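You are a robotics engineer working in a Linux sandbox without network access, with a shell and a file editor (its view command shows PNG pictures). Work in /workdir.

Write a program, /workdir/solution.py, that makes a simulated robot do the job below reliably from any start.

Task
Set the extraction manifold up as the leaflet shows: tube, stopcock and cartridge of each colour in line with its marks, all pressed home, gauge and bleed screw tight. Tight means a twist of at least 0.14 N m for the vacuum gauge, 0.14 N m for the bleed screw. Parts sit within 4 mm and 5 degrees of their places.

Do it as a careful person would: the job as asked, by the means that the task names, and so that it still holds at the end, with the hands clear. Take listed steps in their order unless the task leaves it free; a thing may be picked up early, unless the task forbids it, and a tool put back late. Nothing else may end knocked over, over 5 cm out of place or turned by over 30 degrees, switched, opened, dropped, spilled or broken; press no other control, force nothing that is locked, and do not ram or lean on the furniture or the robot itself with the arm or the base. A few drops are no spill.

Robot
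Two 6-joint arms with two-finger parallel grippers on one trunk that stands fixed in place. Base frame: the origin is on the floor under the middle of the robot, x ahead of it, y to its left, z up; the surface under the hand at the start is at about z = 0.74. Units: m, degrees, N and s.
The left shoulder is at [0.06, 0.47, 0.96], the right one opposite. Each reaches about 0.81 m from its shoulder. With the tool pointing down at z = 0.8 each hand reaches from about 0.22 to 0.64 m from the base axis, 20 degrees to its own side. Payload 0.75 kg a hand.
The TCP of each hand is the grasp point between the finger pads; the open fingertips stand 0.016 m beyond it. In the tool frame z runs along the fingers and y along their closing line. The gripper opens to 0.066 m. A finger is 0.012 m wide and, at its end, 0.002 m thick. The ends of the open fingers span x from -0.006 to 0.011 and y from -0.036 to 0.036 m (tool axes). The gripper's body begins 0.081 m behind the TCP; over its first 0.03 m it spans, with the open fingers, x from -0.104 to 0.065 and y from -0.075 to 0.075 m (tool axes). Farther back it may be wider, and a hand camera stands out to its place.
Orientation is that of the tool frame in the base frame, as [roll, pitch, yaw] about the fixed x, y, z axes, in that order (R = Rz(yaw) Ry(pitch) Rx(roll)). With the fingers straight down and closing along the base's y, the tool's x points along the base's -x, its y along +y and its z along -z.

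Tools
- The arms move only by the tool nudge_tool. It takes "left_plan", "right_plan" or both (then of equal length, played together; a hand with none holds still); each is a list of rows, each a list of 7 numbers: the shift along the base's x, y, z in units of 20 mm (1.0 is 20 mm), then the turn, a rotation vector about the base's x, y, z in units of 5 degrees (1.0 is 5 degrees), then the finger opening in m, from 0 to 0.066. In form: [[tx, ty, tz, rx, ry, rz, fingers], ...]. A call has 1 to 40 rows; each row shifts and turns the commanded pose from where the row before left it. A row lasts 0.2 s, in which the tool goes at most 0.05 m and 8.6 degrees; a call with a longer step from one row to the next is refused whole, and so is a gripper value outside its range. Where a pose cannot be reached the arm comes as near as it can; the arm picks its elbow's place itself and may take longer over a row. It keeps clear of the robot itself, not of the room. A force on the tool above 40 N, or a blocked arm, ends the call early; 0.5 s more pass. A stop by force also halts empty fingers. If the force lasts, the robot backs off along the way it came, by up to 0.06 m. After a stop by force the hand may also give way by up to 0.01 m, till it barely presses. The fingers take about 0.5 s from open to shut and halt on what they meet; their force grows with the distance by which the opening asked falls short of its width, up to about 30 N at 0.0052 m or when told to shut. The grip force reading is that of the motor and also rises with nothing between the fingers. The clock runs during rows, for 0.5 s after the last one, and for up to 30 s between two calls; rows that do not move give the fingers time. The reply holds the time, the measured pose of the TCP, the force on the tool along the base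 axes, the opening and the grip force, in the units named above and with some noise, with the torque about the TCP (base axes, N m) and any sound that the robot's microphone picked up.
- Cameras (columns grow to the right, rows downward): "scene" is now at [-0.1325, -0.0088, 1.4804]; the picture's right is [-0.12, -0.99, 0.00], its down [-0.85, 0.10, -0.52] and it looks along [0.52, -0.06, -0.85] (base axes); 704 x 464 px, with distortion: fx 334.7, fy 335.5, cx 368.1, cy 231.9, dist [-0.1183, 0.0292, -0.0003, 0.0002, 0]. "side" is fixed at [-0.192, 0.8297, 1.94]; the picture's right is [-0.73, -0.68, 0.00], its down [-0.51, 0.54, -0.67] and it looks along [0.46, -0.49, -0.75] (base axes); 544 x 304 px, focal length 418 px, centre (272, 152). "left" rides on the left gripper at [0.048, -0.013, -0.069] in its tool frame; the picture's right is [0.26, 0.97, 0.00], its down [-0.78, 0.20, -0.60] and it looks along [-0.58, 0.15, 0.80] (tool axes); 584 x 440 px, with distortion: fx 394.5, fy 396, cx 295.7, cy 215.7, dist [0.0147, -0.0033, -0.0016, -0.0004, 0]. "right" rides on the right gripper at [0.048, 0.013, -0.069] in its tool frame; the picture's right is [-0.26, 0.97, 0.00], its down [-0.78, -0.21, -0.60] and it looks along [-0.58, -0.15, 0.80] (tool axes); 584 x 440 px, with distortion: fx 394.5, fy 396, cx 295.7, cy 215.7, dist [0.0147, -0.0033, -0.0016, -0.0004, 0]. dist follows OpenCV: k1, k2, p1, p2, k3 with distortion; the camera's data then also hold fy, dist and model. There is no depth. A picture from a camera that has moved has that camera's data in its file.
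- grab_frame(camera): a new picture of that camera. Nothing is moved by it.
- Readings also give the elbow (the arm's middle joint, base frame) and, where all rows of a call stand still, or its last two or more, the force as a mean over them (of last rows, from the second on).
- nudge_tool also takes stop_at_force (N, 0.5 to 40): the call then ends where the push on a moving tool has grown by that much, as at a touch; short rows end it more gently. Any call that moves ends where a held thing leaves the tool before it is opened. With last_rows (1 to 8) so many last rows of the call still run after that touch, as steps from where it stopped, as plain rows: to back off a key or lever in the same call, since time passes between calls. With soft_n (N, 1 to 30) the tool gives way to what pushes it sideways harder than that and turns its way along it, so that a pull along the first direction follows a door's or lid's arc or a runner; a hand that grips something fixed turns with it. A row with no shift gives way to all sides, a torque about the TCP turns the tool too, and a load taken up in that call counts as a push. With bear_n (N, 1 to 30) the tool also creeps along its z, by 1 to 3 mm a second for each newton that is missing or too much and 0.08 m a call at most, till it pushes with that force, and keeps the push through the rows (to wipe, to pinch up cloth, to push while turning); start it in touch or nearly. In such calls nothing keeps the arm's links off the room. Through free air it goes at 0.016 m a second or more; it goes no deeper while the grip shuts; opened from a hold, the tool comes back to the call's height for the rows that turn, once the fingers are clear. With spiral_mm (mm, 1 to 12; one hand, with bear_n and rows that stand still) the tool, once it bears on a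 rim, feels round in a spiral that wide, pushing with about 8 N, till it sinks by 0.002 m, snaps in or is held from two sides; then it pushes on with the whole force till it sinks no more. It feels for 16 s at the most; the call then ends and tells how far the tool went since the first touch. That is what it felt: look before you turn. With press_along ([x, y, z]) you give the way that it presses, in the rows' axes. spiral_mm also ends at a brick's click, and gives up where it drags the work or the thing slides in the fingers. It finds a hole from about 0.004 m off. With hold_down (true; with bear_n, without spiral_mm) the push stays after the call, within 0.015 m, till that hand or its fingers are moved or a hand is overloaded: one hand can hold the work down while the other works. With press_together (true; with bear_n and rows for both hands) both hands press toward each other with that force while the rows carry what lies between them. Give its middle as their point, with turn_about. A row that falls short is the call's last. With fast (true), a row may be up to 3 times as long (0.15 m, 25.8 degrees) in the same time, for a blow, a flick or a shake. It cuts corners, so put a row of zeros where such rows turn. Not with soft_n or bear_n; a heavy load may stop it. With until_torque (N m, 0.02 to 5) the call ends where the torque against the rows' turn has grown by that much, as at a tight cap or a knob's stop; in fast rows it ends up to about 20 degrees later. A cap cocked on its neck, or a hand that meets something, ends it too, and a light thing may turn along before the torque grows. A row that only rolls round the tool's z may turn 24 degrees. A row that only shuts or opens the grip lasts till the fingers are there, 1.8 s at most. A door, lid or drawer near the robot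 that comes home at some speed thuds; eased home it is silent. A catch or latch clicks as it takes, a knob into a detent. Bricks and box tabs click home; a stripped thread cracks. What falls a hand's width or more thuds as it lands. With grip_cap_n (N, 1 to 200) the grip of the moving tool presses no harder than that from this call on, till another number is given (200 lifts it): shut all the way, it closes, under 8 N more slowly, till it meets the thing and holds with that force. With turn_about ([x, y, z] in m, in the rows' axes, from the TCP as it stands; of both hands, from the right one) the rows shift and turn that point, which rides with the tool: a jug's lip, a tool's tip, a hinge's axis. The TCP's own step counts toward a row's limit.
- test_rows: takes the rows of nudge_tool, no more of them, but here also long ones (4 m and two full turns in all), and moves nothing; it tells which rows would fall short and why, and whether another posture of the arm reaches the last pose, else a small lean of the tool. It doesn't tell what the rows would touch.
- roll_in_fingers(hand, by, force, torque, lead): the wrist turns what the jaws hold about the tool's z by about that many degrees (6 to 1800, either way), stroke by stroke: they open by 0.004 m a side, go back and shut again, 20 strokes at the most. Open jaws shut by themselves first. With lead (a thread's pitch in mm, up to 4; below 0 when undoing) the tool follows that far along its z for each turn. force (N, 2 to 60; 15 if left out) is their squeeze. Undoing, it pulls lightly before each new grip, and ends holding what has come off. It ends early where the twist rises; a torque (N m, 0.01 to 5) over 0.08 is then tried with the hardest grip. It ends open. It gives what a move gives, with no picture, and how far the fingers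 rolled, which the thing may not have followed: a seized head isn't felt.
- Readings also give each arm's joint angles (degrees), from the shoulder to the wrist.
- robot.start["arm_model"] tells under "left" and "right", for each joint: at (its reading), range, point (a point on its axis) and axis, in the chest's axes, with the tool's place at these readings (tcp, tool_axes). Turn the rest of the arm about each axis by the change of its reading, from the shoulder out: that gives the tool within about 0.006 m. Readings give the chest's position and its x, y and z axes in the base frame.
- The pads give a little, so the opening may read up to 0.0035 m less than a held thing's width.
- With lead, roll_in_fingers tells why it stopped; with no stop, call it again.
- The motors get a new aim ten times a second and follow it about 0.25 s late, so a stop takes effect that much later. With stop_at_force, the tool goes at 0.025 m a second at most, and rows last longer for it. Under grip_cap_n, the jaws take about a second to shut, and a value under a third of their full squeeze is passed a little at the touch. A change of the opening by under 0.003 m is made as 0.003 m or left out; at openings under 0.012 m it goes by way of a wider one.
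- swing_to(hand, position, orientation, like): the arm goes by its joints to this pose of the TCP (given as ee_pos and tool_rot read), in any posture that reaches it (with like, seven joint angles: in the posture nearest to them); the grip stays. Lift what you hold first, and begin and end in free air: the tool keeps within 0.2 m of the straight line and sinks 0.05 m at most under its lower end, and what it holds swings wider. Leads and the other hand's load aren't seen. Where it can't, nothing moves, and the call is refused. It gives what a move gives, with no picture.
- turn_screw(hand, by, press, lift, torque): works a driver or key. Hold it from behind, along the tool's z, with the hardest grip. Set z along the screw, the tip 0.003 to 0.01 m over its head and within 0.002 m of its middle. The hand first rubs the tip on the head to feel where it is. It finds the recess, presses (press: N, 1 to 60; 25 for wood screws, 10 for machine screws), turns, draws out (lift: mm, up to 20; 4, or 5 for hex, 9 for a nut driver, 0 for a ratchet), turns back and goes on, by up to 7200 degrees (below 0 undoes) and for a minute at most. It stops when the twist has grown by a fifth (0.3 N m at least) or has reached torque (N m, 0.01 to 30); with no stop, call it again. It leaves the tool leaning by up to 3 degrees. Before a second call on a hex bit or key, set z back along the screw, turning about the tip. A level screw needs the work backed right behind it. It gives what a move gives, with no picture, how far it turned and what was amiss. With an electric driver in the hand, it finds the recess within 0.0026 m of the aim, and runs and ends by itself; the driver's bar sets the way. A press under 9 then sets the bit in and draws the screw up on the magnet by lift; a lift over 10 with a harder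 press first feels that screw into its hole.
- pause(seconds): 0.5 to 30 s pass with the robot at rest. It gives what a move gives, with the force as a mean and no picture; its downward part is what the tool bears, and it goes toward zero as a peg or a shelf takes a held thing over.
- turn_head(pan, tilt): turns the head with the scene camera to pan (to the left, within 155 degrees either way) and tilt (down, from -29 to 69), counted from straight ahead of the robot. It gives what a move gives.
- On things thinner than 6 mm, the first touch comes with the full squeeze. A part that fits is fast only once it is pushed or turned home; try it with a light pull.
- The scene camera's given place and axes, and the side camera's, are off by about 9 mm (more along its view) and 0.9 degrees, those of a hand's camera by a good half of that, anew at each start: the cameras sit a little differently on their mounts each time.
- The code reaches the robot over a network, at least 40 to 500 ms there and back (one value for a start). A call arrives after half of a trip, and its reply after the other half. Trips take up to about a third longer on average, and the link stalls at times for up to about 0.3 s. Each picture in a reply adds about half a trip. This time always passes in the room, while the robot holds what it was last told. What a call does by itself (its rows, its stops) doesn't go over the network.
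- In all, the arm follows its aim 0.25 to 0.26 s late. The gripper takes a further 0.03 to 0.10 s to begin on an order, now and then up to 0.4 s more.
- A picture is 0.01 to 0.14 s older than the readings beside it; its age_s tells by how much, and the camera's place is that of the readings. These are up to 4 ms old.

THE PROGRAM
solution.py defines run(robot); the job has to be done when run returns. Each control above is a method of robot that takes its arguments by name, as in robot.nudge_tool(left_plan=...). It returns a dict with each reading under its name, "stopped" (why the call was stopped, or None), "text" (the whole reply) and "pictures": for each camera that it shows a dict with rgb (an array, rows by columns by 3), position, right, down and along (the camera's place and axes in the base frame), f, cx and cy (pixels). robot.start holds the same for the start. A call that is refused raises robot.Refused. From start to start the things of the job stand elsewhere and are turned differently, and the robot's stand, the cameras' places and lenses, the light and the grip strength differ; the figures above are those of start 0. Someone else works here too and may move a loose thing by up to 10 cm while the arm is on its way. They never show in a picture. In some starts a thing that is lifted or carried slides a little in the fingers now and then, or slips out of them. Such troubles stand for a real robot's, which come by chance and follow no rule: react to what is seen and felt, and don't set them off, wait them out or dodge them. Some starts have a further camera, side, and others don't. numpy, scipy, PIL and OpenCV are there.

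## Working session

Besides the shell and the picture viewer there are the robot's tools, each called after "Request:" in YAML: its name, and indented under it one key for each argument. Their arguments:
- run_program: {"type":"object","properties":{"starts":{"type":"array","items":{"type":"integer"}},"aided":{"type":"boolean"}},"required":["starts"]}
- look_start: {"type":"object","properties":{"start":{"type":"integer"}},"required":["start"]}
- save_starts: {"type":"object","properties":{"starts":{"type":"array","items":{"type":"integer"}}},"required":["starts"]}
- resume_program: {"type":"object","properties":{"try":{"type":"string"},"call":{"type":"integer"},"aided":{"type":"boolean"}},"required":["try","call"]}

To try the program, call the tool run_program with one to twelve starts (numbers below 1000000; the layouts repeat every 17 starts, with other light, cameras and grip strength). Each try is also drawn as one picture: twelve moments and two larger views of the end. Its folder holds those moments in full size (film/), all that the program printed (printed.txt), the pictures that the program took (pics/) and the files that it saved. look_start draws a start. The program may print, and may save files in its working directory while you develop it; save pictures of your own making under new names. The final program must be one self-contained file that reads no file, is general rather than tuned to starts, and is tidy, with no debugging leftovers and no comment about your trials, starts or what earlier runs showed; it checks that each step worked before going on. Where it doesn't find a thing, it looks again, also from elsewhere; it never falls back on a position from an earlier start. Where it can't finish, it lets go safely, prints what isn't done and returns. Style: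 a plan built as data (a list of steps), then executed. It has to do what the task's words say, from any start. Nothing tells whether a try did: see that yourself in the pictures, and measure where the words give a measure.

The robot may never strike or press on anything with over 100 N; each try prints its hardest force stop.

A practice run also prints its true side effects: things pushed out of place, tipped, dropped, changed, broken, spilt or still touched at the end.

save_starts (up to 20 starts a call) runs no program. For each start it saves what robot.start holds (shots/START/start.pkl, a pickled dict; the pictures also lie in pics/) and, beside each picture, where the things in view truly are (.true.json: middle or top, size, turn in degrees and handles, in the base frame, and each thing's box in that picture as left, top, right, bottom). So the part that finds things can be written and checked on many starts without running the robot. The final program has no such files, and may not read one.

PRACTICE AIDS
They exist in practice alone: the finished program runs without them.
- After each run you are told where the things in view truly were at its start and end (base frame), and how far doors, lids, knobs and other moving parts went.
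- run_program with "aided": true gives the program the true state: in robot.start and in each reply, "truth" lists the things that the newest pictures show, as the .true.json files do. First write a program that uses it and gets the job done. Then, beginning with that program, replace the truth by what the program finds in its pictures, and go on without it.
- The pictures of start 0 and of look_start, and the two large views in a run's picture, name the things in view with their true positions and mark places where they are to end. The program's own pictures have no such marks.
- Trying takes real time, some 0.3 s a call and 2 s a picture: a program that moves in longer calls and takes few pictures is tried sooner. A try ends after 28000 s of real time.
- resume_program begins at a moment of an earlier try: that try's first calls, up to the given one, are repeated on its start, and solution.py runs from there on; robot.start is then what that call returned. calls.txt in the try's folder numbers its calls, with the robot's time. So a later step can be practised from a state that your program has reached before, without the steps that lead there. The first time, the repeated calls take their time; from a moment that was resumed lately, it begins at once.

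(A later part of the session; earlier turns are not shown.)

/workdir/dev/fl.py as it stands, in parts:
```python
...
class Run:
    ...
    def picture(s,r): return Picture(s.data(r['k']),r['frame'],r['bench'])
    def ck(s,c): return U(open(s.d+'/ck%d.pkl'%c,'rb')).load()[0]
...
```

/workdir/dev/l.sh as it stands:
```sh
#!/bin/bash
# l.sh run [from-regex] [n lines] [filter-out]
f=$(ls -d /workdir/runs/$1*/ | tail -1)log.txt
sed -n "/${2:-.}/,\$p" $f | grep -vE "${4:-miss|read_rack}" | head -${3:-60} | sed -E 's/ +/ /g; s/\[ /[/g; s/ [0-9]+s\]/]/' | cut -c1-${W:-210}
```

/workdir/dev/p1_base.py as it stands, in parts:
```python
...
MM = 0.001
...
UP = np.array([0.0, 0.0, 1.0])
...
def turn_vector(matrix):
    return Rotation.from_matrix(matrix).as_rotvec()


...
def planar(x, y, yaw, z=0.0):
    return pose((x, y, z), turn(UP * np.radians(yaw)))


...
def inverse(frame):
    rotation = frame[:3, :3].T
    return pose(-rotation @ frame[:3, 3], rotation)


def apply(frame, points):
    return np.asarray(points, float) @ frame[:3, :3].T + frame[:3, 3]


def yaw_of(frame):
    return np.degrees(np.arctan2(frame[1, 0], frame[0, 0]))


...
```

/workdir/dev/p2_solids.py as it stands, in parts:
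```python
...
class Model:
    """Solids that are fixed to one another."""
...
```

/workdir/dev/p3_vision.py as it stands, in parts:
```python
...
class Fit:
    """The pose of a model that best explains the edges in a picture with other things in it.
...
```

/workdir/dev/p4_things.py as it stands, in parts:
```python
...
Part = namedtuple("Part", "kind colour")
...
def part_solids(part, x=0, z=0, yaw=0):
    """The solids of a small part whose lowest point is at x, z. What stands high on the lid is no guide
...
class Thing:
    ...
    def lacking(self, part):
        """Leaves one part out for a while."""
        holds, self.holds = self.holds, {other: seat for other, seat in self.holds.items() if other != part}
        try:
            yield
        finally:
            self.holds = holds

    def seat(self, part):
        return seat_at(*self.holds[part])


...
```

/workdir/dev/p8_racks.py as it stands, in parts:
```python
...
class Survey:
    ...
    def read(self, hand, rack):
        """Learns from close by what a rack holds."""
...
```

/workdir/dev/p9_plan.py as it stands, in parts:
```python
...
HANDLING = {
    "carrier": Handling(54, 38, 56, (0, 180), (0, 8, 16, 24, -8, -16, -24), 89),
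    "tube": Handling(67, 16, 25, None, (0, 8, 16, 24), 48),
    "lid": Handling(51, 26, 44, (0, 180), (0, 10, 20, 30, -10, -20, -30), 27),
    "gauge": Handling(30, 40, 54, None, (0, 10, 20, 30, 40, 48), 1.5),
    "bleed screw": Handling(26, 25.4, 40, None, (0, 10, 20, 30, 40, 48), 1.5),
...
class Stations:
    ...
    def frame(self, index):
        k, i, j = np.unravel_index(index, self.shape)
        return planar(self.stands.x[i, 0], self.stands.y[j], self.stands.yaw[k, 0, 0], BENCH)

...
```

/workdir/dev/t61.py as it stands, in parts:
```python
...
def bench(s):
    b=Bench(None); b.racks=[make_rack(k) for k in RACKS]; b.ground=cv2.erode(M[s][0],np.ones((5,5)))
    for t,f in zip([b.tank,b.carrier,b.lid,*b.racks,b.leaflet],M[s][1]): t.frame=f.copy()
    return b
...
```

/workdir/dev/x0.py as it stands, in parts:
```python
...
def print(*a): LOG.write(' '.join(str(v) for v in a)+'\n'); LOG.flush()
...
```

```bash
cd /workdir/dev; cat > t80.py <<'E'
from fl import *
import sys
def fmt(f): return '(%.1f %.1f %.1f|%.1f %.1f %.1f)' % (*f[:3, 3] * 1e3, *np.degrees(turn_vector(f[:3, :3])))
for name in sys.argv[2:]:
    try: R=Run(name)
    except Exception as e: print(name,'no fits'); continue
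    log=open(R.d+'/log.txt').read().split('\n'); ck=None
    for l in log:
        m=re.match(r'\[(\d+) \S+ CK',l)
        if m: ck=int(m.group(1))
        m=re.match(r'\[(\d+) \S+ ===== (\w+) (%s) (\w+)'%sys.argv[1],l)
        if not m: continue
        call=int(m.group(1)); part=Part(m.group(3),m.group(2))
        crew=R.ck(ck); rack=next((r for r in crew.bench.racks if part in r.holds),None)
        if rack is None: continue
        rec=next((r for r in R.fits if r['n']>0 and r['call']>call and r['who'].startswith('find<look')),None)
        if rec is None: continue
        pic=R.picture(rec); rack.frame=rec['result']; seat=rack.frame@rack.seat(part); model=Model(part_solids(part))
        with rack.lacking(part): others=rec['others']+[(rack.model,rack.frame)]
        yaws=(0,-25,25,-50,50) if part.kind=='stopcock' else (0,)
        fits=[Fit(pic,model,others,seat@planar(0,0,y),(1,1,2,4,4,8),searches=(16,8,4)) for y in yaws]
        best=max(fits,key=lambda f:f.support)
        top=apply(inverse(seat)@fits[0].frame,UP*HANDLING[part.kind].height*MM)*1e3
        print(name[-7:],call,part.colour[:3],'p%d'%rec['n'],fmt(inverse(seat)@fits[0].frame),'top %.1f %.1f'%tuple(top[:2]),' '.join('%.2f/%.0f'%(f.support,yaw_of(inverse(seat)@f.frame)) for f in fits))
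E
python t80.py stopcock 047_start73 047_start78 047_start71 047_start80 047_start70 047_start72 047_start74 2>&1 | cut -c1-170
```

```text
start73 443 red p148 (-0.0 0.1 0.3|0.6 -0.1 -0.3) top -0.0 -0.2 0.91/-0 0.72/-24 0.73/23 0.69/-50 0.69/50
start73 468 yel p158 (0.1 -0.0 0.6|0.6 -0.2 0.3) top 0.0 -0.3 0.84/0 0.69/-24 0.70/23 0.68/-50 0.68/50
start73 569 yel p194 (0.2 -0.0 0.4|0.6 0.0 -2.0) top 0.2 -0.3 0.89/-2 0.68/-25 0.71/25 0.65/-50 0.65/50
start73 592 gre p203 (0.1 -0.1 0.2|0.4 -0.2 0.4) top -0.0 -0.3 0.85/0 0.66/-25 0.72/25 0.65/-50 0.67/50
start73 620 blu p214 (-0.0 -0.0 0.4|-0.2 -0.1 0.0) top -0.1 0.1 0.62/0 0.67/-25 0.70/25 0.65/-50 0.90/45
start73 644 pur p223 (0.1 -0.1 0.4|0.0 0.1 -0.7) top 0.2 -0.1 0.84/-1 0.71/-25 0.65/25 0.66/-50 0.60/50
start78 504 pur p158 (0.0 -0.1 0.2|0.0 -0.1 -0.4) top -0.0 -0.1 0.88/-0 0.59/-25 0.74/25 0.68/-50 0.60/50
start78 610 pur p196 (-0.2 -0.1 0.1|0.2 -0.2 0.6) top -0.3 -0.2 0.87/1 0.70/-25 0.76/25 0.60/-50 0.62/50
start78 640 blu p206 (0.1 -0.1 0.2|0.1 -0.1 -0.3) top 0.0 -0.1 0.83/-0 0.59/-25 0.80/25 0.70/-50 0.71/50
start78 673 gre p216 (-0.1 -0.0 0.2|0.1 0.1 -0.4) top -0.1 -0.1 0.83/-0 0.55/-25 0.69/25 0.59/-50 0.64/50
start78 700 yel p226 (0.0 0.0 0.4|0.2 -0.1 0.3) top -0.1 -0.1 0.88/0 0.65/-25 0.70/25 0.69/-50 0.64/50
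start78 750 red p242 (0.0 -0.1 0.2|0.2 -0.1 0.0) top -0.0 -0.1 0.87/0 0.70/-25 0.74/25 0.67/-50 0.61/50
start71 478 red p156 (0.1 0.0 0.1|0.3 -0.1 0.4) top -0.0 -0.1 0.90/0 0.65/-25 0.76/25 0.64/-50 0.67/50
start71 503 yel p166 (-0.0 -0.0 0.2|0.2 -0.1 0.1) top -0.0 -0.1 0.85/0 0.71/-25 0.66/25 0.67/-50 0.66/50
start71 531 gre p176 (0.0 -0.0 0.2|0.2 -0.2 -0.1) top -0.1 -0.1 0.82/-0 0.68/-26 0.67/25 0.69/-50 0.68/50
start71 548 gre p182 (-0.0 -0.1 0.2|0.2 -0.2 -0.9) top -0.1 -0.1 0.87/-1 0.70/-25 0.76/25 0.58/-50 0.60/50
start71 576 blu p193 (-0.0 -0.1 0.2|0.1 -0.1 0.4) top -0.1 -0.1 0.82/0 0.70/-25 0.71/24 0.74/-50 0.71/50
start71 599 pur p202 (0.0 -0.0 0.2|0.1 -0.0 -0.1) top 0.0 -0.1 0.84/-0 0.68/-25 0.67/25 0.67/-50 0.65/50
start80 506 red p176 (0.0 -0.0 0.4|0.5 0.1 0.8) top 0.1 -0.3 0.90/1 0.66/-25 0.71/25 0.62/-50 0.62/50
start80 538 yel p187 (0.1 -0.0 0.5|0.6 -0.2 -0.2) top 0.0 -0.3 0.87/-0 0.62/-25 0.74/24 0.67/-50 0.66/50
start80 563 gre p197 (0.1 -0.0 0.4|0.2 -0.4 0.2) top -0.1 -0.1 0.87/0 0.62/-25 0.68/24 0.64/-50 0.65/50
start80 588 blu p207 (0.0 -0.1 0.4|-0.0 -0.3 0.4) top -0.1 -0.1 0.83/0 0.62/-25 0.64/25 0.68/-50 0.67/50
start80 613 pur p217 (0.0 -0.1 0.4|0.0 -0.2 0.5) top -0.1 -0.1 0.83/0 0.65/-25 0.71/26 0.67/-50 0.66/50
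start70 462 red p155 (0.0 -0.0 0.2|0.3 -0.1 -0.0) top 0.0 -0.2 0.90/-0 0.67/-25 0.71/25 0.68/-50 0.68/50
start70 488 yel p165 (-0.1 -0.1 0.3|0.2 0.0 0.2) top -0.1 -0.2 0.85/0 0.66/-25 0.67/25 0.67/-50 0.64/50
start70 518 gre p175 (-0.0 -0.1 0.3|0.1 -0.0 -0.3) top -0.0 -0.1 0.83/-0 0.66/-25 0.64/25 0.68/-50 0.62/50
start70 545 blu p186 (-0.1 -0.0 0.3|0.0 0.1 -0.0) top -0.0 -0.1 0.85/-0 0.65/-25 0.66/25 0.68/-50 0.63/50
start70 568 pur p195 (-0.1 -0.0 0.3|0.1 0.2 0.2) top 0.0 -0.1 0.83/0 0.68/-25 0.64/25 0.65/-50 0.58/50
start72 460 red p150 (-0.0 -0.0 0.2|0.1 -0.0 -0.1) top -0.0 -0.1 0.89/-0 0.73/-25 0.67/25 0.70/-50 0.62/50
start72 488 yel p160 (0.0 -0.1 0.2|0.1 -0.1 0.3) top -0.0 -0.2 0.86/0 0.65/-25 0.59/25 0.61/-50 0.68/50
start72 513 gre p170 (0.0 -0.1 0.2|0.2 -0.2 -0.5) top -0.0 -0.1 0.81/-0 0.63/-25 0.67/25 0.67/-50 0.66/50
start72 546 blu p183 (-0.0 -0.0 0.3|0.2 -0.0 -0.3) top -0.0 -0.1 0.86/-0 0.73/-25 0.68/25 0.66/-50 0.60/50
start72 573 pur p194 (0.1 -0.1 0.2|0.1 -0.0 -0.3) top 0.0 -0.2 0.82/-0 0.63/-25 0.67/25 0.69/-50 0.66/50
start74 436 red p143 (-0.0 0.0 0.3|0.5 0.2 0.3) top 0.1 -0.2 0.90/0 0.70/-25 0.71/25 0.63/-50 0.65/50
start74 462 yel p153 (0.1 -0.1 0.3|0.2 -0.1 -0.1) top 0.0 -0.2 0.90/-0 0.68/-25 0.73/25 0.67/-50 0.64/50
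start74 490 gre p164 (0.1 -0.0 0.2|0.2 -0.3 -0.2) top -0.1 -0.1 0.83/-0 0.64/-25 0.67/25 0.67/-50 0.67/50
start74 523 blu p175 (-0.1 -0.0 0.4|0.2 0.0 -0.1) top -0.0 -0.1 0.87/-0 0.68/-25 0.68/25 0.58/-50 0.62/50
start74 553 pur p187 (-0.0 -0.1 0.3|0.1 0.1 0.3) top 0.0 -0.1 0.83/0 0.71/-26 0.66/25 0.66/-50 0.66/50
```

```bash
cd /workdir/dev; python t80.py 'cartridge|tube' 047_start72 047_start73 047_start78 047_start71 2>&1 | cut -c1-170
```

```text
start72 93 pur p39 (-0.1 -0.1 0.1|-0.2 0.4 0.0) top 0.4 0.2 0.84/0
start72 126 blu p50 (-0.1 0.0 -0.1|-0.3 0.8 0.0) top 0.8 0.4 0.70/0
start72 151 gre p60 (-0.1 -0.1 -0.3|-0.2 0.5 0.0) top 0.5 0.2 0.73/0
start72 176 yel p70 (-0.1 -0.1 0.2|-0.2 0.3 0.0) top 0.2 0.2 0.70/0
start72 201 red p80 (-0.1 -0.1 0.0|-0.1 0.1 0.0) top 0.0 0.0 0.80/0
start72 601 pur p204 (0.0 0.1 -0.0|-0.0 0.5 -0.0) top 0.5 0.1 0.65/-0
start72 630 blu p215 (-0.0 -0.0 -0.7|0.4 -0.2 -0.0) top -0.2 -0.4 0.79/-0
start72 648 blu p221 (-0.0 0.0 -0.2|-1.5 -2.4 -0.0) top -2.4 1.5 0.71/0
start72 659 blu p225 (0.0 -0.1 -0.4|2.6 2.2 0.0) top 2.3 -2.7 0.73/0
start72 668 blu p228 (0.1 -0.1 -0.2|2.1 2.0 0.0) top 2.1 -2.2 0.57/0
start72 677 blu p232 (0.0 0.1 0.1|-0.2 2.3 0.0) top 2.3 0.3 0.73/0
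start72 709 gre p244 (0.1 0.0 0.2|-1.4 1.3 -0.0) top 1.4 1.4 0.73/-0
start72 736 yel p254 (-0.0 0.1 -0.2|-0.7 0.3 0.0) top 0.3 0.8 0.70/0
start72 766 red p265 (0.0 0.1 -0.1|-1.6 0.5 0.0) top 0.6 1.7 0.72/-0
start73 94 pur p38 (0.0 -0.1 0.0|-0.4 0.0 0.0) top 0.0 0.3 0.83/0
start73 120 blu p48 (-0.1 -0.1 0.0|-0.2 0.5 0.0) top 0.5 0.1 0.78/0
start73 144 gre p58 (-0.1 -0.1 -0.1|-0.4 0.4 0.0) top 0.4 0.3 0.83/-0
start73 171 yel p69 (-0.1 -0.2 0.0|-0.4 0.3 0.0) top 0.3 0.2 0.78/-0
start73 195 red p79 (-0.1 -0.2 -0.0|-0.2 0.2 0.0) top 0.1 0.1 0.81/0
start73 669 pur p233 (0.0 -0.0 -0.7|0.7 0.0 -0.0) top 0.1 -0.8 0.80/-0
start73 729 blu p251 (-0.0 -0.1 -0.3|0.5 -0.4 -0.0) top -0.4 -0.5 0.80/-0
start73 755 gre p261 (0.1 -0.0 -0.7|0.4 0.4 0.0) top 0.5 -0.4 0.74/0
start73 783 yel p271 (-0.0 -0.0 -0.6|0.8 0.0 -0.0) top 0.0 -0.9 0.76/-0
start73 818 red p283 (0.0 -0.0 -0.7|0.5 0.1 0.0) top 0.1 -0.5 0.74/0
start78 76 red p33 (-0.1 -0.0 -0.3|-0.3 0.6 0.0) top 0.7 0.3 0.82/-0
start78 106 yel p43 (-0.1 -0.0 0.1|-0.2 0.2 0.0) top 0.2 0.2 0.78/0
start78 131 gre p53 (-0.1 -0.1 -0.2|-0.4 0.6 0.0) top 0.7 0.4 0.80/-0
start78 162 blu p63 (-0.0 -0.1 -0.0|-0.1 0.6 0.0) top 0.6 0.0 0.82/0
start78 235 pur p88 (-0.2 -0.1 -0.1|-0.2 0.3 0.0) top 0.1 0.1 0.78/0
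start78 777 red p252 (0.0 0.0 0.0|-0.6 0.1 -0.0) top 0.1 0.6 0.41/-0
start78 809 yel p263 (-0.0 -0.0 -0.4|0.3 -0.5 -0.0) top -0.6 -0.3 0.76/-0
start78 837 gre p273 (0.1 -0.1 -0.2|0.5 0.3 0.0) top 0.4 -0.6 0.76/0
start78 869 blu p284 (-0.1 0.0 -0.1|0.4 -0.2 -0.0) top -0.3 -0.4 0.77/-0
start78 887 blu p289 (-0.0 -0.0 -0.5|0.5 -0.1 -0.0) top -0.1 -0.6 0.81/-0
start78 914 pur p300 (-0.0 -0.0 -0.3|0.5 -0.3 -0.0) top -0.3 -0.6 0.76/-0
start71 112 red p45 (-0.0 -0.1 -0.2|-0.2 0.2 -0.0) top 0.2 0.1 0.83/-0
start71 136 yel p55 (-0.0 -0.1 0.0|-0.4 0.1 0.0) top 0.0 0.3 0.85/0
start71 164 pur p66 (-0.0 -0.2 -0.3|-0.5 0.3 0.0) top 0.3 0.4 0.76/-0
start71 190 gre p76 (-0.1 -0.1 -0.3|-0.6 0.5 -0.0) top 0.4 0.6 0.86/-0
start71 214 blu p86 (-0.0 -0.2 -0.2|-0.6 0.3 0.0) top 0.3 0.5 0.79/-0
start71 624 pur p212 (0.0 0.0 -0.1|0.1 0.1 0.0) top 0.2 -0.1 0.61/0
start71 657 blu p223 (-0.0 -0.0 -0.7|0.4 -0.3 -0.0) top -0.3 -0.4 0.79/-0
start71 686 gre p234 (0.0 0.0 -0.2|0.5 0.1 -0.0) top 0.1 -0.5 0.60/-0
start71 713 yel p245 (-0.0 -0.0 -0.3|0.4 0.1 -0.0) top 0.0 -0.4 0.77/-0
start71 739 red p255 (0.0 -0.0 -0.4|0.5 0.1 -0.0) top 0.1 -0.5 0.76/-0
```

```bash
cd /workdir/dev; W=190 ./l.sh 047_start78 'CK 750' 75 'miss|read_rack'
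```

```text
[750] CK 750 step 9
[750] ===== red stopcock right cost 0.12 tilt 0 head 90 turns 0 0
[751] nudge r 40 go<travel<approach<fetch F [0.8 1.7 4. ] w23.0 z953.1
[752] nudge r 4 go<travel<approach<fetch F [0.3 0.8 3.8] w23.0 z850.6
[753] fit p242 find<look<approach<fetch s0.98 w0.98 d0.33 n264 ch [-0.2 -0.1 -0.6] [-0.1 -0.1 -0.1]
[754] nudge r 9 go<line_up<approach<fetch F [1.2 1.3 4.1] w23.0 z814.1
[755] fit p243 glance<look<line_up<approach s0.98 w0.98 d0.30 n250 ch [-0. 0. -0.] [-0.1 -0.2 0.1]
[756] nudge r 6 go<line_up<approach<fetch F [1.6 -0.2 4.3] w23.0 z780.1
[757] fit p244 glance<look<line_up<approach s0.95 w0.88 d0.39 n255 ch [0.2 0.3 0. ] [-0.1 -0.1 -0. ]
[758] nudge r 1 grip<close_on<fetch<fit F [0.9 -1.8 7.8] w10.6 z779.1
[759] nudge r 8 go<rise<fetch<fit F [-0.7 0. -6.2] w10.6 z829.6
[760] fit p245 regard_load<fetch<fit s0.66 w0.47 d1.66 n53 ch [-0.6 0.4 -0. ] [0.2 -0.1 0.3]
[761] nudge r 40 go<travel<approach<insert F [-5.1 -7.7 -1.1] w10.6 z932.7
[762] nudge r 6 go<travel<approach<insert F [1.3 0.9 3.9] w10.6 z918.3
[763] fit p246 regard_load<look<approach<insert s0.62 w0.18 d1.60 n51 ch [-0.6 0.2 0.1] [-0. -0. -0.6]
[763] fit p246 regard_load<look<approach<insert s0.62 w0.14 d2.46 n53 ch [-0.5 0.2 0.1] [-0.2 -0. -0.8]
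[763] fit p246 find<look<approach<insert s0.94 w0.87 d0.35 n376 ch [0.4 0. 0.6] [0.1 -0.2 -0.1]
[764] nudge r 5 go<line_up<approach<insert F [0.9 1.2 4.1] w10.6 z905.2
[765] fit p247 regard_load<glance<look<line_up s0.64 w0.18 d1.61 n50 ch [-0.5 0.2 0.1] [0. 0. -0.8]
[765] fit p247 regard_load<glance<look<line_up s0.62 w0.15 d2.53 n51 ch [-0.5 0.2 0.1] [-0. -0. -0.9]
[765] fit p247 glance<look<line_up<approach s0.91 w0.78 d0.38 n335 ch [-0.2 -0.3 0.1] [0. -0.1 0.1]
[766] nudge r 4 go<line_up<approach<insert F [0.5 1.2 3.7] w10.6 z894.7
[767] fit p248 regard_load<glance<look<line_up s0.61 w0.06 d1.64 n51 ch [-0.6 0.2 0.1] [-0.2 -0. -0.8]
[767] fit p248 regard_load<glance<look<line_up s0.60 w0.09 d2.60 n53 ch [-0.5 0.1 0.2] [-0.4 -0. -1.7]
[767] fit p248 glance<look<line_up<approach s0.88 w0.61 d0.34 n348 ch [0.1 -0.1 0.4] [0. -0.1 -0. ]
[767] over (0, 0) (-0.1 -0.1 12.6|-0.5 -0.3 0.1)
[767] TRUE red stopcock in lid [-73.1 -4.2 141. ] yaw 25.0 tilts 0 0 foot [0.863, 0.899] base [0.28, -0.051, 0.832] 82.0
[768] nudge r 6 push<snap_in<insert<deliver F [-1.1 -0.1 9. ] w10.6 z886.8
[769] fit p249 regard_load<glance<snap_in<insert s0.60 w0.16 d1.62 n53 ch [-0.5 0.2 0.1] [-0.3 -0.1 -1. ]
[769] fit p249 regard_load<glance<snap_in<insert s0.61 w0.13 d2.61 n52 ch [-0.5 0.2 -0. ] [-0.4 -0.1 -1.3]
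[769] fit p249 glance<snap_in<insert<deliver s0.88 w0.58 d0.33 n396 ch [0.2 -0.1 -0.3] [0.1 -0.1 0.1]
[769] load (0.4 0.1 5.0|-0.1 -0.0 -0.1) slid (0.2 0.1 1.8|-0.2 0.1 -0.7)
[769] TRUE red stopcock in lid [-72.1 -4.1 133. ] yaw 25.0 tilts 0 0 foot [0.855, 0.891] base [0.28, -0.051, 0.832] 82.0
[770] nudge r 6 push<snap_in<insert<deliver F [-3.3 -6.1 9.2] w10.6 z881.9
[770] PUSH 10 False
[771] fit p250 regard_load<glance<snap_in<insert s0.62 w0.18 d1.73 n47 ch [-0.5 0.2 -0.1] [0.1 -0.1 -1. ]
[771] fit p250 regard_load<glance<snap_in<insert s0.59 w0.23 d3.23 n46 ch [-0.4 0.5 -0.6] [-0.8 -0. -1.2]
[771] fit p250 glance<snap_in<insert<deliver s0.89 w0.83 d0.31 n421 ch [-0. 0.3 -0.2] [0.1 -0.1 -0.1]
[771] load (-0.2 0.5 0.2|0.6 0.4 0.1) slid (0.3 0.3 1.7|0.1 0.0 -0.8)
[771] TRUE red stopcock in lid [-72.1 -4.1 128. ] yaw 25.0 tilts 0 1 foot [0.85, 0.886] base [0.28, -0.051, 0.832] 82.0
[772] nudge r 6 push<snap_in<insert<deliver F [2.6 5.4 18. ] w10.1 z878.8 heard: snap
[772] PUSH 16 True
[773] nudge r 2 ease<snap_in<insert<deliver F [-0.3 2.4 -5.5] w10.2 z877.5
[773] TRUE red stopcock in lid [-73.1 -4.2 127. ] yaw 21.0 tilts 0 0 foot [0.849, 0.885] base [0.28, -0.051, 0.832] 82.0
[774] nudge r 1 grip<let_go<insert<deliver F [-0.4 0.1 -2.6] w23.2 z877.7
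[775] nudge r 5 go<rise<let_go<insert F [1. 0.2 -5.6] w23.2 z900.4
[776] fit p251 glance<check_part<insert<deliver s0.78 w0.58 d0.36 n344 ch [-0.5 -0.3 -0. ] [0.1 -0.1 0. ]
[776] fit p251 check_part<insert<deliver<fit s0.69 w0.06 d2.47 n54 ch [0. -0. -0.1] [0.1 -0.1 -0.3]
[776] CHECK stopcock (0.0 -0.0 -0.1|0.1 -0.1 -0.3) s0.69
[776] TRUE red stopcock in lid [-73.1 -4.2 127. ] yaw 22.0 tilts 0 0 foot [0.849, 0.885] base [0.28, -0.051, 0.832] 82.0
[777] nudge r 5 go<rise<insert<deliver F [-0.4 1. -6.5] w23.2 z926.8
[777] CK 777 step 9
[777] ###### 10 press the cartridges home
[777] CK 777 step 10
[777] CK 777 step 10
[777] ===== red cartridge left cost 0.18 tilt 28 head -0 turns 0 -150
[778] nudge r 40 go<travel<park<engage F [7.8 3.4 2.4] w23.2 z1031.5
[779] nudge r 7 go<travel<park<engage F [-7.2 0.6 -3.5] w23.2 z1030.9
[780] nudge l 27 go<travel<approach<fetch F [2.3 -0.6 3.7] w25.4 z865.4
[781] fit p252 find<look<approach<fetch s0.84 w0.74 d1.07 n179 ch [-0.4 0.3 1.9] [-0. -0. 0.1]
[782] nudge l 13 go<line_up<approach<fetch F [3. 0. 2.5] w25.4 z836.7
[783] fit p253 glance<look<line_up<approach s0.76 w0.68 d0.74 n165 ch [0.2 -0.5 0.3] [-0. -0.1 -0. ]
[784] nudge l 6 go<line_up<approach<fetch F [3.4 -0.6 2.8] w25.4 z804.2
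[785] nudge l 3 go<line_up<approach<fetch F [-9.8 2.2 0.7] w25.4 z804.3
[786] fit p254 glance<look<line_up<approach s0.82 w0.73 d0.44 n212 ch [1.5 -0. 0. ] [-0. 0.1 0.1]
[787] nudge l 3 go<line_up<approach<fetch F [-9.9 3.3 2. ] w25.4 z805.9
[788] fit p255 glance<look<line_up<approach s0.78 w0.61 d0.46 n207 ch [0.1 0.1 -0.1] [-0. 0.1 -0.1]
[789] nudge l 1 grip<close_on<fetch<fit F [-9.6 3. 1. ] w14.4 z806.2
[790] nudge l 8 go<rise<fetch<fit F [2.6 -1.4 -4.1] w14.2 z844.0
[791] fit p256 regard_load<fetch<fit s0.84 w0.66 d1.51 n71 ch [-1. 0.6 -1.4] [0.1 -0.8 -0. ]
[792] nudge l 28 go<travel<approach<insert F [-3.1 10.6 -2.4] w14.2 z978.8
[793] fit p257 regard_load<look<approach<insert s0.61 w0.49 d1.53 n70 ch [-1.1 0.6 -1.1] [0. -0. -0.]
[793] fit p257 find<look<approach<insert s0.88 w0.60 d1.19 n199 ch [1.9 -0.3 -2. ] [0.4 0. 0.2]
[794] nudge l 14 go<line_up<approach<insert F [1.9 -3.9 4.2] w14.2 z961.0
[795] fit p258 regard_load<glance<look<line_up s0.78 w0.60 d1.61 n64 ch [-1.2 0.5 -1.1] [-0.1 0.1 -0.1]
```

```bash
cd /workdir/dev; python m.py 047_start78 3 0.8 242 243 244 245 246 251; cat m.py
```

```text
# m.py run cols scale n n n ... : montage of overlay pictures -> /tmp/a.png
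from dv import *
d=rundir(sys.argv[1]); sc=float(sys.argv[3])
sheet([cv2.resize(cv2.imread(d+'/p%03d.jpg'%int(n))[...,::-1],None,fx=sc,fy=sc,interpolation=cv2.INTER_AREA) for n in sys.argv[4:]],int(sys.argv[2]))
```

View /tmp/a.png

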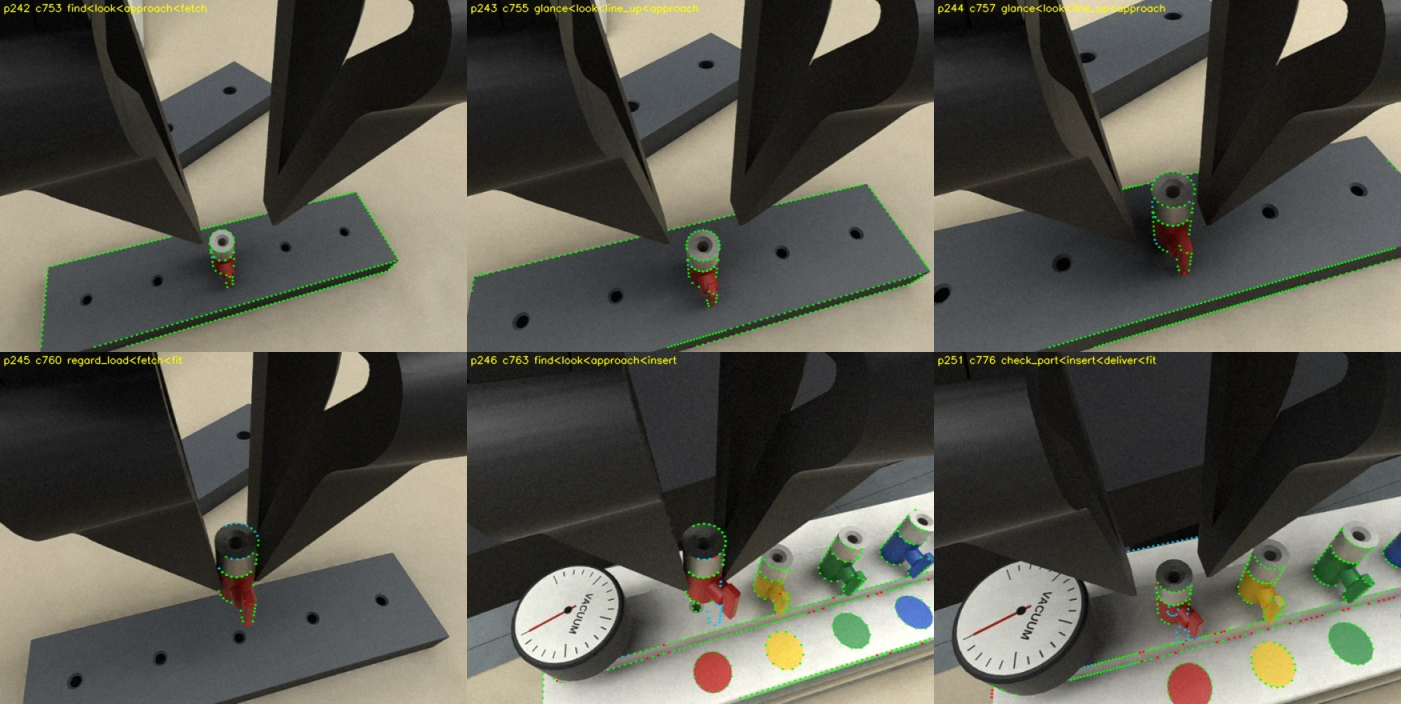

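```bash
cd /workdir/dev; cat > t81.py <<'E'
from fl import *
import sys
n=0; odd=0
for name in sys.argv[1:]:
    try: R=Run(name)
    except Exception as e: print(name,'no fits'); continue
    seen=set()
    for r in R.fits:
        if r['n']<=0 or not r['who'].startswith('regard_load') or r['n'] in seen: continue
        m=r['model']
        if len(m.solids)!=5 or len(m.rounds)!=3: continue
        seen.add(r['n']); pic=R.picture(r); slack,pads,searches,axes=r['a']
        fits=[]
        for y in (0,-22,22,-45,45,-68,68):
            Z=planar(0,0,y)
            fits.append(Fit(pic,m,r['others'],r['guess']@Z,slack,apply(inverse(Z),pads),searches,Z[:3,:3].T@axes))
        best=max(fits[1:],key=lambda f:f.support); n+=1
        if best.support>fits[0].support-0.04 or fits[0].weakest<0.4:
            print(name[-7:],r['call'],'p%d'%r['n'],r['who'][12:36].ljust(24),' '.join('%.2f/%.2f/%.0f'%(f.support,f.weakest,yaw_of(inverse(r['guess'])@f.frame)) for f in (fits[0],best)))
print(n)
E
python t81.py 047_start73 047_start78 047_start71 047_start80 047_start70 047_start72 047_start74 2>&1 | cut -c1-170
```

```text
start73 530 p180 fetch<retrieve<recover   0.73/0.55/3 0.79/0.69/-68
start73 534 p181 look<approach<insert     0.83/0.58/3 0.87/0.76/-68
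start73 536 p182 glance<look<line_up      0.85/0.64/2 0.81/0.71/-68
start73 541 p183 glance<look<line_up      0.75/0.51/2 0.78/0.67/-68
start73 543 p184 load_over<slide_in<inser 0.83/0.64/3 0.82/0.72/-68
start73 549 p185 glance<look<line_up      0.86/0.78/1 0.83/0.67/-68
start73 551 p186 glance<look<line_up      0.85/0.73/2 0.85/0.74/-68
start73 558 p189 load_over<slide_in<inser 0.76/0.53/2 0.76/0.51/22
start73 560 p190 load_over<slide_in<inser 0.86/0.73/2 0.84/0.79/-69
start73 630 p217 fetch<fit                0.62/0.05/-0 0.79/0.63/45
start73 632 p218 look<approach<insert     0.61/0.05/0 0.80/0.54/45
start73 634 p219 glance<look<line_up      0.58/0.05/0 0.74/0.60/45
start73 636 p220 glance<look<line_up      0.56/0.19/-0 0.73/0.54/45
start73 638 p221 glance<snap_in<insert    0.56/0.05/0 0.72/0.49/44
start78 517 p162 fetch<fit                0.62/0.37/1 0.55/0.30/-22
start78 567 p180 fetch<retrieve<recover   0.76/0.76/-0 0.72/0.64/-22
start78 570 p181 set_down<deliver<retriev 0.85/0.85/-1 0.87/0.87/-23
start78 601 p192 load_over<slide_in<inser 0.82/0.76/1 0.79/0.67/45
start78 661 p212 glance<look<line_up      0.73/0.63/2 0.72/0.55/69
start78 716 p230 look<approach<insert     0.63/0.51/-0 0.62/0.33/68
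start78 732 p237 glance<snap_in<insert    0.35/0.22/2 0.36/0.24/68
start78 763 p246 look<approach<insert     0.62/0.18/-1 0.80/0.57/24
start78 765 p247 glance<look<line_up      0.64/0.18/-1 0.80/0.63/24
start78 767 p248 glance<look<line_up      0.61/0.06/-1 0.79/0.56/24
start78 769 p249 glance<snap_in<insert    0.60/0.16/-1 0.80/0.61/24
start78 771 p250 glance<snap_in<insert    0.62/0.18/-1 0.77/0.52/23
start71 587 p197 look<approach<insert     0.62/0.35/-1 0.43/0.16/-67
start71 589 p198 glance<look<line_up      0.62/0.35/-1 0.42/0.15/-67
start71 591 p199 glance<look<line_up      0.66/0.40/-1 0.46/0.11/-44
start71 593 p200 glance<snap_in<insert    0.65/0.39/-2 0.45/0.05/23
start71 616 p209 glance<snap_in<insert    0.65/0.38/-1 0.49/0.05/22
start80 519 p181 look<approach<insert     0.65/0.53/4 0.62/0.24/21
start80 528 p183 glance<look<line_up      0.69/0.58/4 0.68/0.31/22
start80 530 p184 glance<look<line_up      0.69/0.63/4 0.67/0.36/20
start80 532 p185 glance<snap_in<insert    0.66/0.55/4 0.62/0.33/-68
start80 601 p212 glance<look<line_up      0.62/0.38/-1 0.49/0.24/-68
start80 622 p220 fetch<fit                0.62/0.39/0 0.55/0.24/-68
start72 473 p154 look<approach<insert     0.68/0.38/-0 0.50/0.18/68
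start72 475 p155 glance<look<line_up      0.66/0.37/-0 0.53/0.18/68
start72 478 p156 glance<look<line_up      0.68/0.39/-0 0.52/0.15/-68
start72 480 p157 glance<snap_in<insert    0.61/0.29/-0 0.49/0.18/68
start72 482 p158 glance<snap_in<insert    0.56/0.28/-0 0.43/0.18/68
start72 499 p164 look<approach<insert     0.65/0.40/-0 0.47/0.13/22
start72 501 p165 glance<look<line_up      0.57/0.31/-1 0.47/0.04/-23
start72 503 p166 glance<look<line_up      0.60/0.31/-0 0.46/0.04/-23
start72 507 p168 glance<snap_in<insert    0.54/0.39/-2 0.38/0.04/-23
start72 528 p175 look<approach<insert     0.70/0.36/-0 0.47/0.04/-22
start72 530 p176 glance<look<line_up      0.71/0.38/-0 0.45/0.15/45
start72 532 p177 glance<look<line_up      0.66/0.30/-0 0.46/0.13/-45
start72 534 p178 glance<snap_in<insert    0.60/0.32/0 0.41/0.04/-22
start72 536 p179 glance<snap_in<insert    0.65/0.32/-1 0.42/0.06/-45
start72 540 p181 glance<snap_in<insert    0.52/0.28/-5 0.47/0.20/-68
start72 557 p187 look<approach<insert     0.55/0.25/0 0.44/0.22/68
start72 559 p188 glance<look<line_up      0.61/0.24/0 0.44/0.04/-22
start72 561 p189 glance<look<line_up      0.61/0.24/0 0.44/0.15/68
start72 563 p190 glance<look<line_up      0.59/0.24/0 0.46/0.23/-67
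start72 565 p191 glance<snap_in<insert    0.55/0.27/0 0.45/0.10/22
start72 567 p192 glance<snap_in<insert    0.58/0.27/0 0.46/0.10/22
start72 589 p199 glance<look<line_up      0.64/0.32/-0 0.47/0.20/23
start72 591 p200 glance<look<line_up      0.70/0.35/-1 0.48/0.15/-45
start72 593 p201 glance<snap_in<insert    0.71/0.37/-0 0.47/0.06/-45
start72 595 p202 glance<snap_in<insert    0.65/0.35/-1 0.47/0.18/23
start74 476 p158 look<approach<insert     0.62/0.36/1 0.53/0.14/-45
start74 509 p170 glance<look<line_up      0.59/0.40/-2 0.44/0.26/-68
start74 535 p179 fetch<fit                0.56/0.33/-2 0.69/0.46/-17
start74 539 p181 glance<look<line_up      0.61/0.35/-2 0.48/0.05/-22
start74 541 p182 glance<look<line_up      0.63/0.38/-2 0.51/0.20/-68
start74 566 p192 glance<look<line_up      0.63/0.39/-1 0.49/0.25/-68
240
```

```bash
cd /workdir/dev; W=170 ./l.sh 047_start72 'CK 630' 200 'miss|read_rack|nudge.*go<' | grep -vE 'CK|GUESS' | head -70
```

```text
[630] ===== blue cartridge left cost 0.09 tilt 28 head -0 turns 60 30
[633] fit p215 find<look<approach<fetch s0.89 w0.78 d0.70 n310 ch [-1.2 1.1 0.2] [0.3 0. -1.6]
[635] fit p216 glance<look<line_up<approach s0.65 w0.40 d0.47 n215 ch [0.2 -1.1 0.4] [0. -0. -0.1]
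[638] fit p217 glance<look<line_up<approach s0.84 w0.51 d0.40 n245 ch [-0.3 0.2 0.6] [-0. 0. 0.]
[639] nudge l 1 grip<close_on<fetch<fit F [10.9 -4.8 -0.1] w14.3 z806.3
[641] fit p218 regard_load<fetch<fit s0.70 w0.52 d1.16 n98 ch [-0.3 0. -1.3] [0. -1.1 0. ]
[643] FORCED DROP
[643] AT (544.9 228.2 955.9|59.2 141.0 -14.7)
[643] TRUE blue cartridge [0.543, 0.226, 0.781] -92.0 5 [0.743, 0.819]
[643] TROUBLE Trouble the blue cartridge has slipped out of the fingers @ send:1738<glide:918<_glide:2712<go:959<travel:1334<approach:1782<insert:1878<deliver:2499<fit:24
[646] fit p219 surplus<search<retrieve<recover s0.84 w0.84 d3.43 n26 ch [0.3 0.9 0. ] [-0. -0. 0.1]
[646] fit p219 surplus<search<retrieve<recover s0.93 w0.91 d1.20 n210 ch [0.3 1.2 -1.1] [0.2 -0. -0. ]
[648] fit p220 surplus<search<retrieve<recover s0.00 w0.00 d11.49 n0 ch [0. 0. 0.] [0. 0. 0.]
[648] fit p220 surplus<search<retrieve<recover s0.91 w0.87 d1.52 n157 ch [-0.6 -1.5 -0.6] [0.1 0. -0.1]
[648] FOUND blue cartridge (544.1 226.3 743.3|-3.5 0.7 -106.4) lean 3 centre [0.546 0.227 0.785]
[648] TRUE blue cartridge [0.543, 0.226, 0.781] -92.0 5 [0.743, 0.819]
[648] ===== blue cartridge left cost 0.17 tilt 28 head -0 turns 60 30
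[650] fit p221 find<look<approach<fetch s0.84 w0.63 d0.75 n311 ch [0.4 0.8 -0.8] [0.2 -0. 0.2]
[652] fit p222 glance<look<line_up<approach s0.59 w0.38 d0.55 n214 ch [0.1 -0.7 0.6] [0.1 -0. 0. ]
[654] fit p223 glance<look<line_up<approach s0.26 w0.12 d0.80 n215 ch [-0.5 3.1 1.7] [0.1 0. 0.1]
[654] fit p223 find<look<line_up<approach s0.40 w0.25 d1.06 n223 ch [-3.9 6.3 -1.4] [-0.1 0.1 0.2]
[654] fit p223 find<look<line_up<approach s0.41 w0.23 d3.19 n123 ch [8.6 5.1 0.6] [0. 0. -0.4]
[654] fit p223 find<look<line_up<approach s0.26 w0.08 d1.07 n199 ch [1. -5.4 1.4] [-0. -0.2 0.5]
[654] fit p223 find<look<line_up<approach s0.27 w0.15 d4.02 n64 ch [4.7 2.9 0.6] [0. -0. -0.1]
[654] TROUBLE Lost the cartridge rack was not found @ look:1257<line_up:1791<approach:1785<fetch:1824<fit:2488
[657] LOCATE cartridge rack 0.9149167 (508.5 166.9 740.0|-0.0 -0.0 -102.2)
[659] fit p224 find<seek<inspect<find_again s0.89 w0.74 d0.94 n258 ch [7.9 18.4 0.2] [0.1 0. -4. ]
[659] ===== blue cartridge left cost 0.18 tilt 35 head -0 turns 45 30
[661] fit p225 find<look<approach<fetch s0.79 w0.50 d0.90 n277 ch [1. 0.7 -0.5] [0.2 -0.1 -0. ]
[663] fit p226 glance<look<line_up<approach s0.53 w0.20 d0.86 n267 ch [-1. -0.7 0.1] [-0.1 -0. -0. ]
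[663] fit p226 find<look<line_up<approach s0.52 w0.15 d1.08 n265 ch [-1.8 -1. 0.6] [-0.2 -0. 0.1]
[663] fit p226 find<look<line_up<approach s0.51 w0.10 d1.09 n262 ch [-0.7 5.5 0.7] [-0.2 0. 0.1]
[663] fit p226 find<look<line_up<approach s0.40 w0.12 d1.59 n188 ch [7.3 0.6 0.5] [-0. 0. -2.9]
[663] fit p226 find<look<line_up<approach s0.48 w0.10 d1.14 n259 ch [21.6 3.8 0.5] [-0.1 -0.3 2.9]
[663] TROUBLE Lost the cartridge rack was not found @ look:1257<line_up:1791<approach:1784<fetch:1824<fit:2488
[666] LOCATE cartridge rack 0.9148326 (510.2 166.1 740.0|-0.0 -0.0 -102.2)
[668] fit p227 find<seek<inspect<find_again s0.89 w0.74 d0.93 n258 ch [7.5 16.8 0.4] [0.1 0. -3.9]
[668] ===== blue cartridge left cost 0.19 tilt 20 head -0 turns 45 30
[670] fit p228 find<look<approach<fetch s0.77 w0.52 d0.86 n233 ch [1.1 0.1 -0.4] [0.2 -0. -0. ]
[672] fit p229 glance<look<line_up<approach s0.64 w0.34 d0.61 n238 ch [-0.1 -0.5 -0.2] [0. 0. -0.1]
[674] fit p230 glance<look<line_up<approach s0.55 w0.43 d0.60 n221 ch [-0.4 0.9 1.2] [0. 0.1 -0.1]
[676] fit p231 glance<look<line_up<approach s0.61 w0.38 d0.57 n219 ch [0.3 -0.2 -0.8] [-0.1 0. 0.1]
[676] TROUBLE Trouble the left hand does not get into line with the cartridge rack @ line_up:1796<approach:1785<fetch:1824<fit:2488
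[677] ===== blue cartridge left cost 0.25 tilt 28 head -0 turns 60 30
[679] fit p232 find<look<approach<fetch s0.80 w0.50 d0.76 n312 ch [-0. 1.2 -0.6] [0.2 -0. -0.1]
[681] fit p233 glance<look<line_up<approach s0.60 w0.36 d0.58 n215 ch [0.3 0.2 -0.3] [-0.2 0.1 0. ]
[683] fit p234 glance<look<line_up<approach s0.66 w0.35 d0.42 n246 ch [-0.5 -1.1 0.9] [0.1 0. -0.1]
[684] nudge l 1 grip<close_on<fetch<fit F [-0.9 0.9 3.9] w14.0 z804.9
[686] fit p235 regard_load<fetch<fit s0.56 w0.49 d1.23 n95 ch [0.6 -0.4 0.7] [0.5 1.5 0. ]
[689] fit p236 regard_load<look<approach<insert s0.51 w0.22 d1.21 n86 ch [0.8 -0.3 0.5] [0.1 0.2 0.1]
[689] fit p236 regard_load<look<approach<insert s0.52 w0.29 d1.52 n80 ch [0.9 -0.4 0.5] [-0.2 1.6 0.6]
[689] fit p236 find<look<approach<insert s0.94 w0.88 d0.85 n264 ch [-0. 1.3 0. ] [-0.4 0. -0.4]
[691] fit p237 regard_load<glance<look<line_up s0.48 w0.24 d1.18 n94 ch [0.9 -0.2 0.5] [0.3 -0. 0.1]
[691] fit p237 regard_load<glance<look<line_up s0.58 w0.41 d1.50 n91 ch [2.5 -0.1 -0.7] [0.3 2.4 -0.5]
[691] fit p237 glance<look<line_up<approach s0.89 w0.89 d1.13 n75 ch [0.2 -0.8 -1. ] [-0.1 0.1 0. ]
[693] fit p238 regard_load<glance<look<line_up s0.48 w0.15 d1.20 n95 ch [0.9 -0.3 0.5] [0.4 0.1 0.1]
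[693] fit p238 regard_load<glance<look<line_up s0.66 w0.44 d1.43 n94 ch [2.4 -0.2 -0.6] [0.3 2.9 -0.4]
[693] fit p238 glance<look<line_up<approach s0.90 w0.90 d1.07 n97 ch [0.4 0.2 -0.3] [-0.1 0.1 0. ]
[697] fit p239 regard_load<glance<look<line_up s0.62 w0.54 d1.21 n93 ch [0.1 -0.1 -0. ] [0.2 0.1 -0.1]
[697] fit p239 glance<look<line_up<approach s0.92 w0.92 d1.11 n82 ch [0.1 0.1 -0.3] [-0.1 0.1 -0. ]
[697] over (0, 0) (0.0 -1.0 12.8|0.2 -0.0 -0.3)
[697] TRUE blue cartridge in lid [29.1 -1. 187. ] yaw -15.0 tilts 0 2 foot [0.889, 0.964] base [0.289, -0.071, 0.832] -94.0
[698] nudge l 6 push<snap_in<insert<deliver F [-1.7 5.5 9.2] w14.0 z944.7
[699] fit p240 regard_load<glance<snap_in<insert s0.63 w0.29 d1.24 n87 ch [0.1 -0.1 -0.1] [0.3 0.2 -0.1]
[699] fit p240 regard_load<glance<snap_in<insert s0.66 w0.54 d1.71 n83 ch [1.4 0.2 -0.9] [0.1 1.6 0.2]
[699] fit p240 glance<snap_in<insert<deliver s0.88 w0.88 d1.06 n96 ch [0.2 0.2 0. ] [-0.1 -0. 0. ]
[699] load (0.7 0.6 6.0|0.0 -0.2 0.3) slid (-1.7 0.6 -0.8|0.6 3.3 -0.4)
[699] TRUE blue cartridge in lid [29. 1. 180.] yaw -14.0 tilts 0 2 foot [0.882, 0.957] base [0.289, -0.071, 0.832] -94.0
[700] nudge l 6 push<snap_in<insert<deliver F [2.5 -3.8 15.7] w14.0 z943.7
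[700] PUSH 10 False
```

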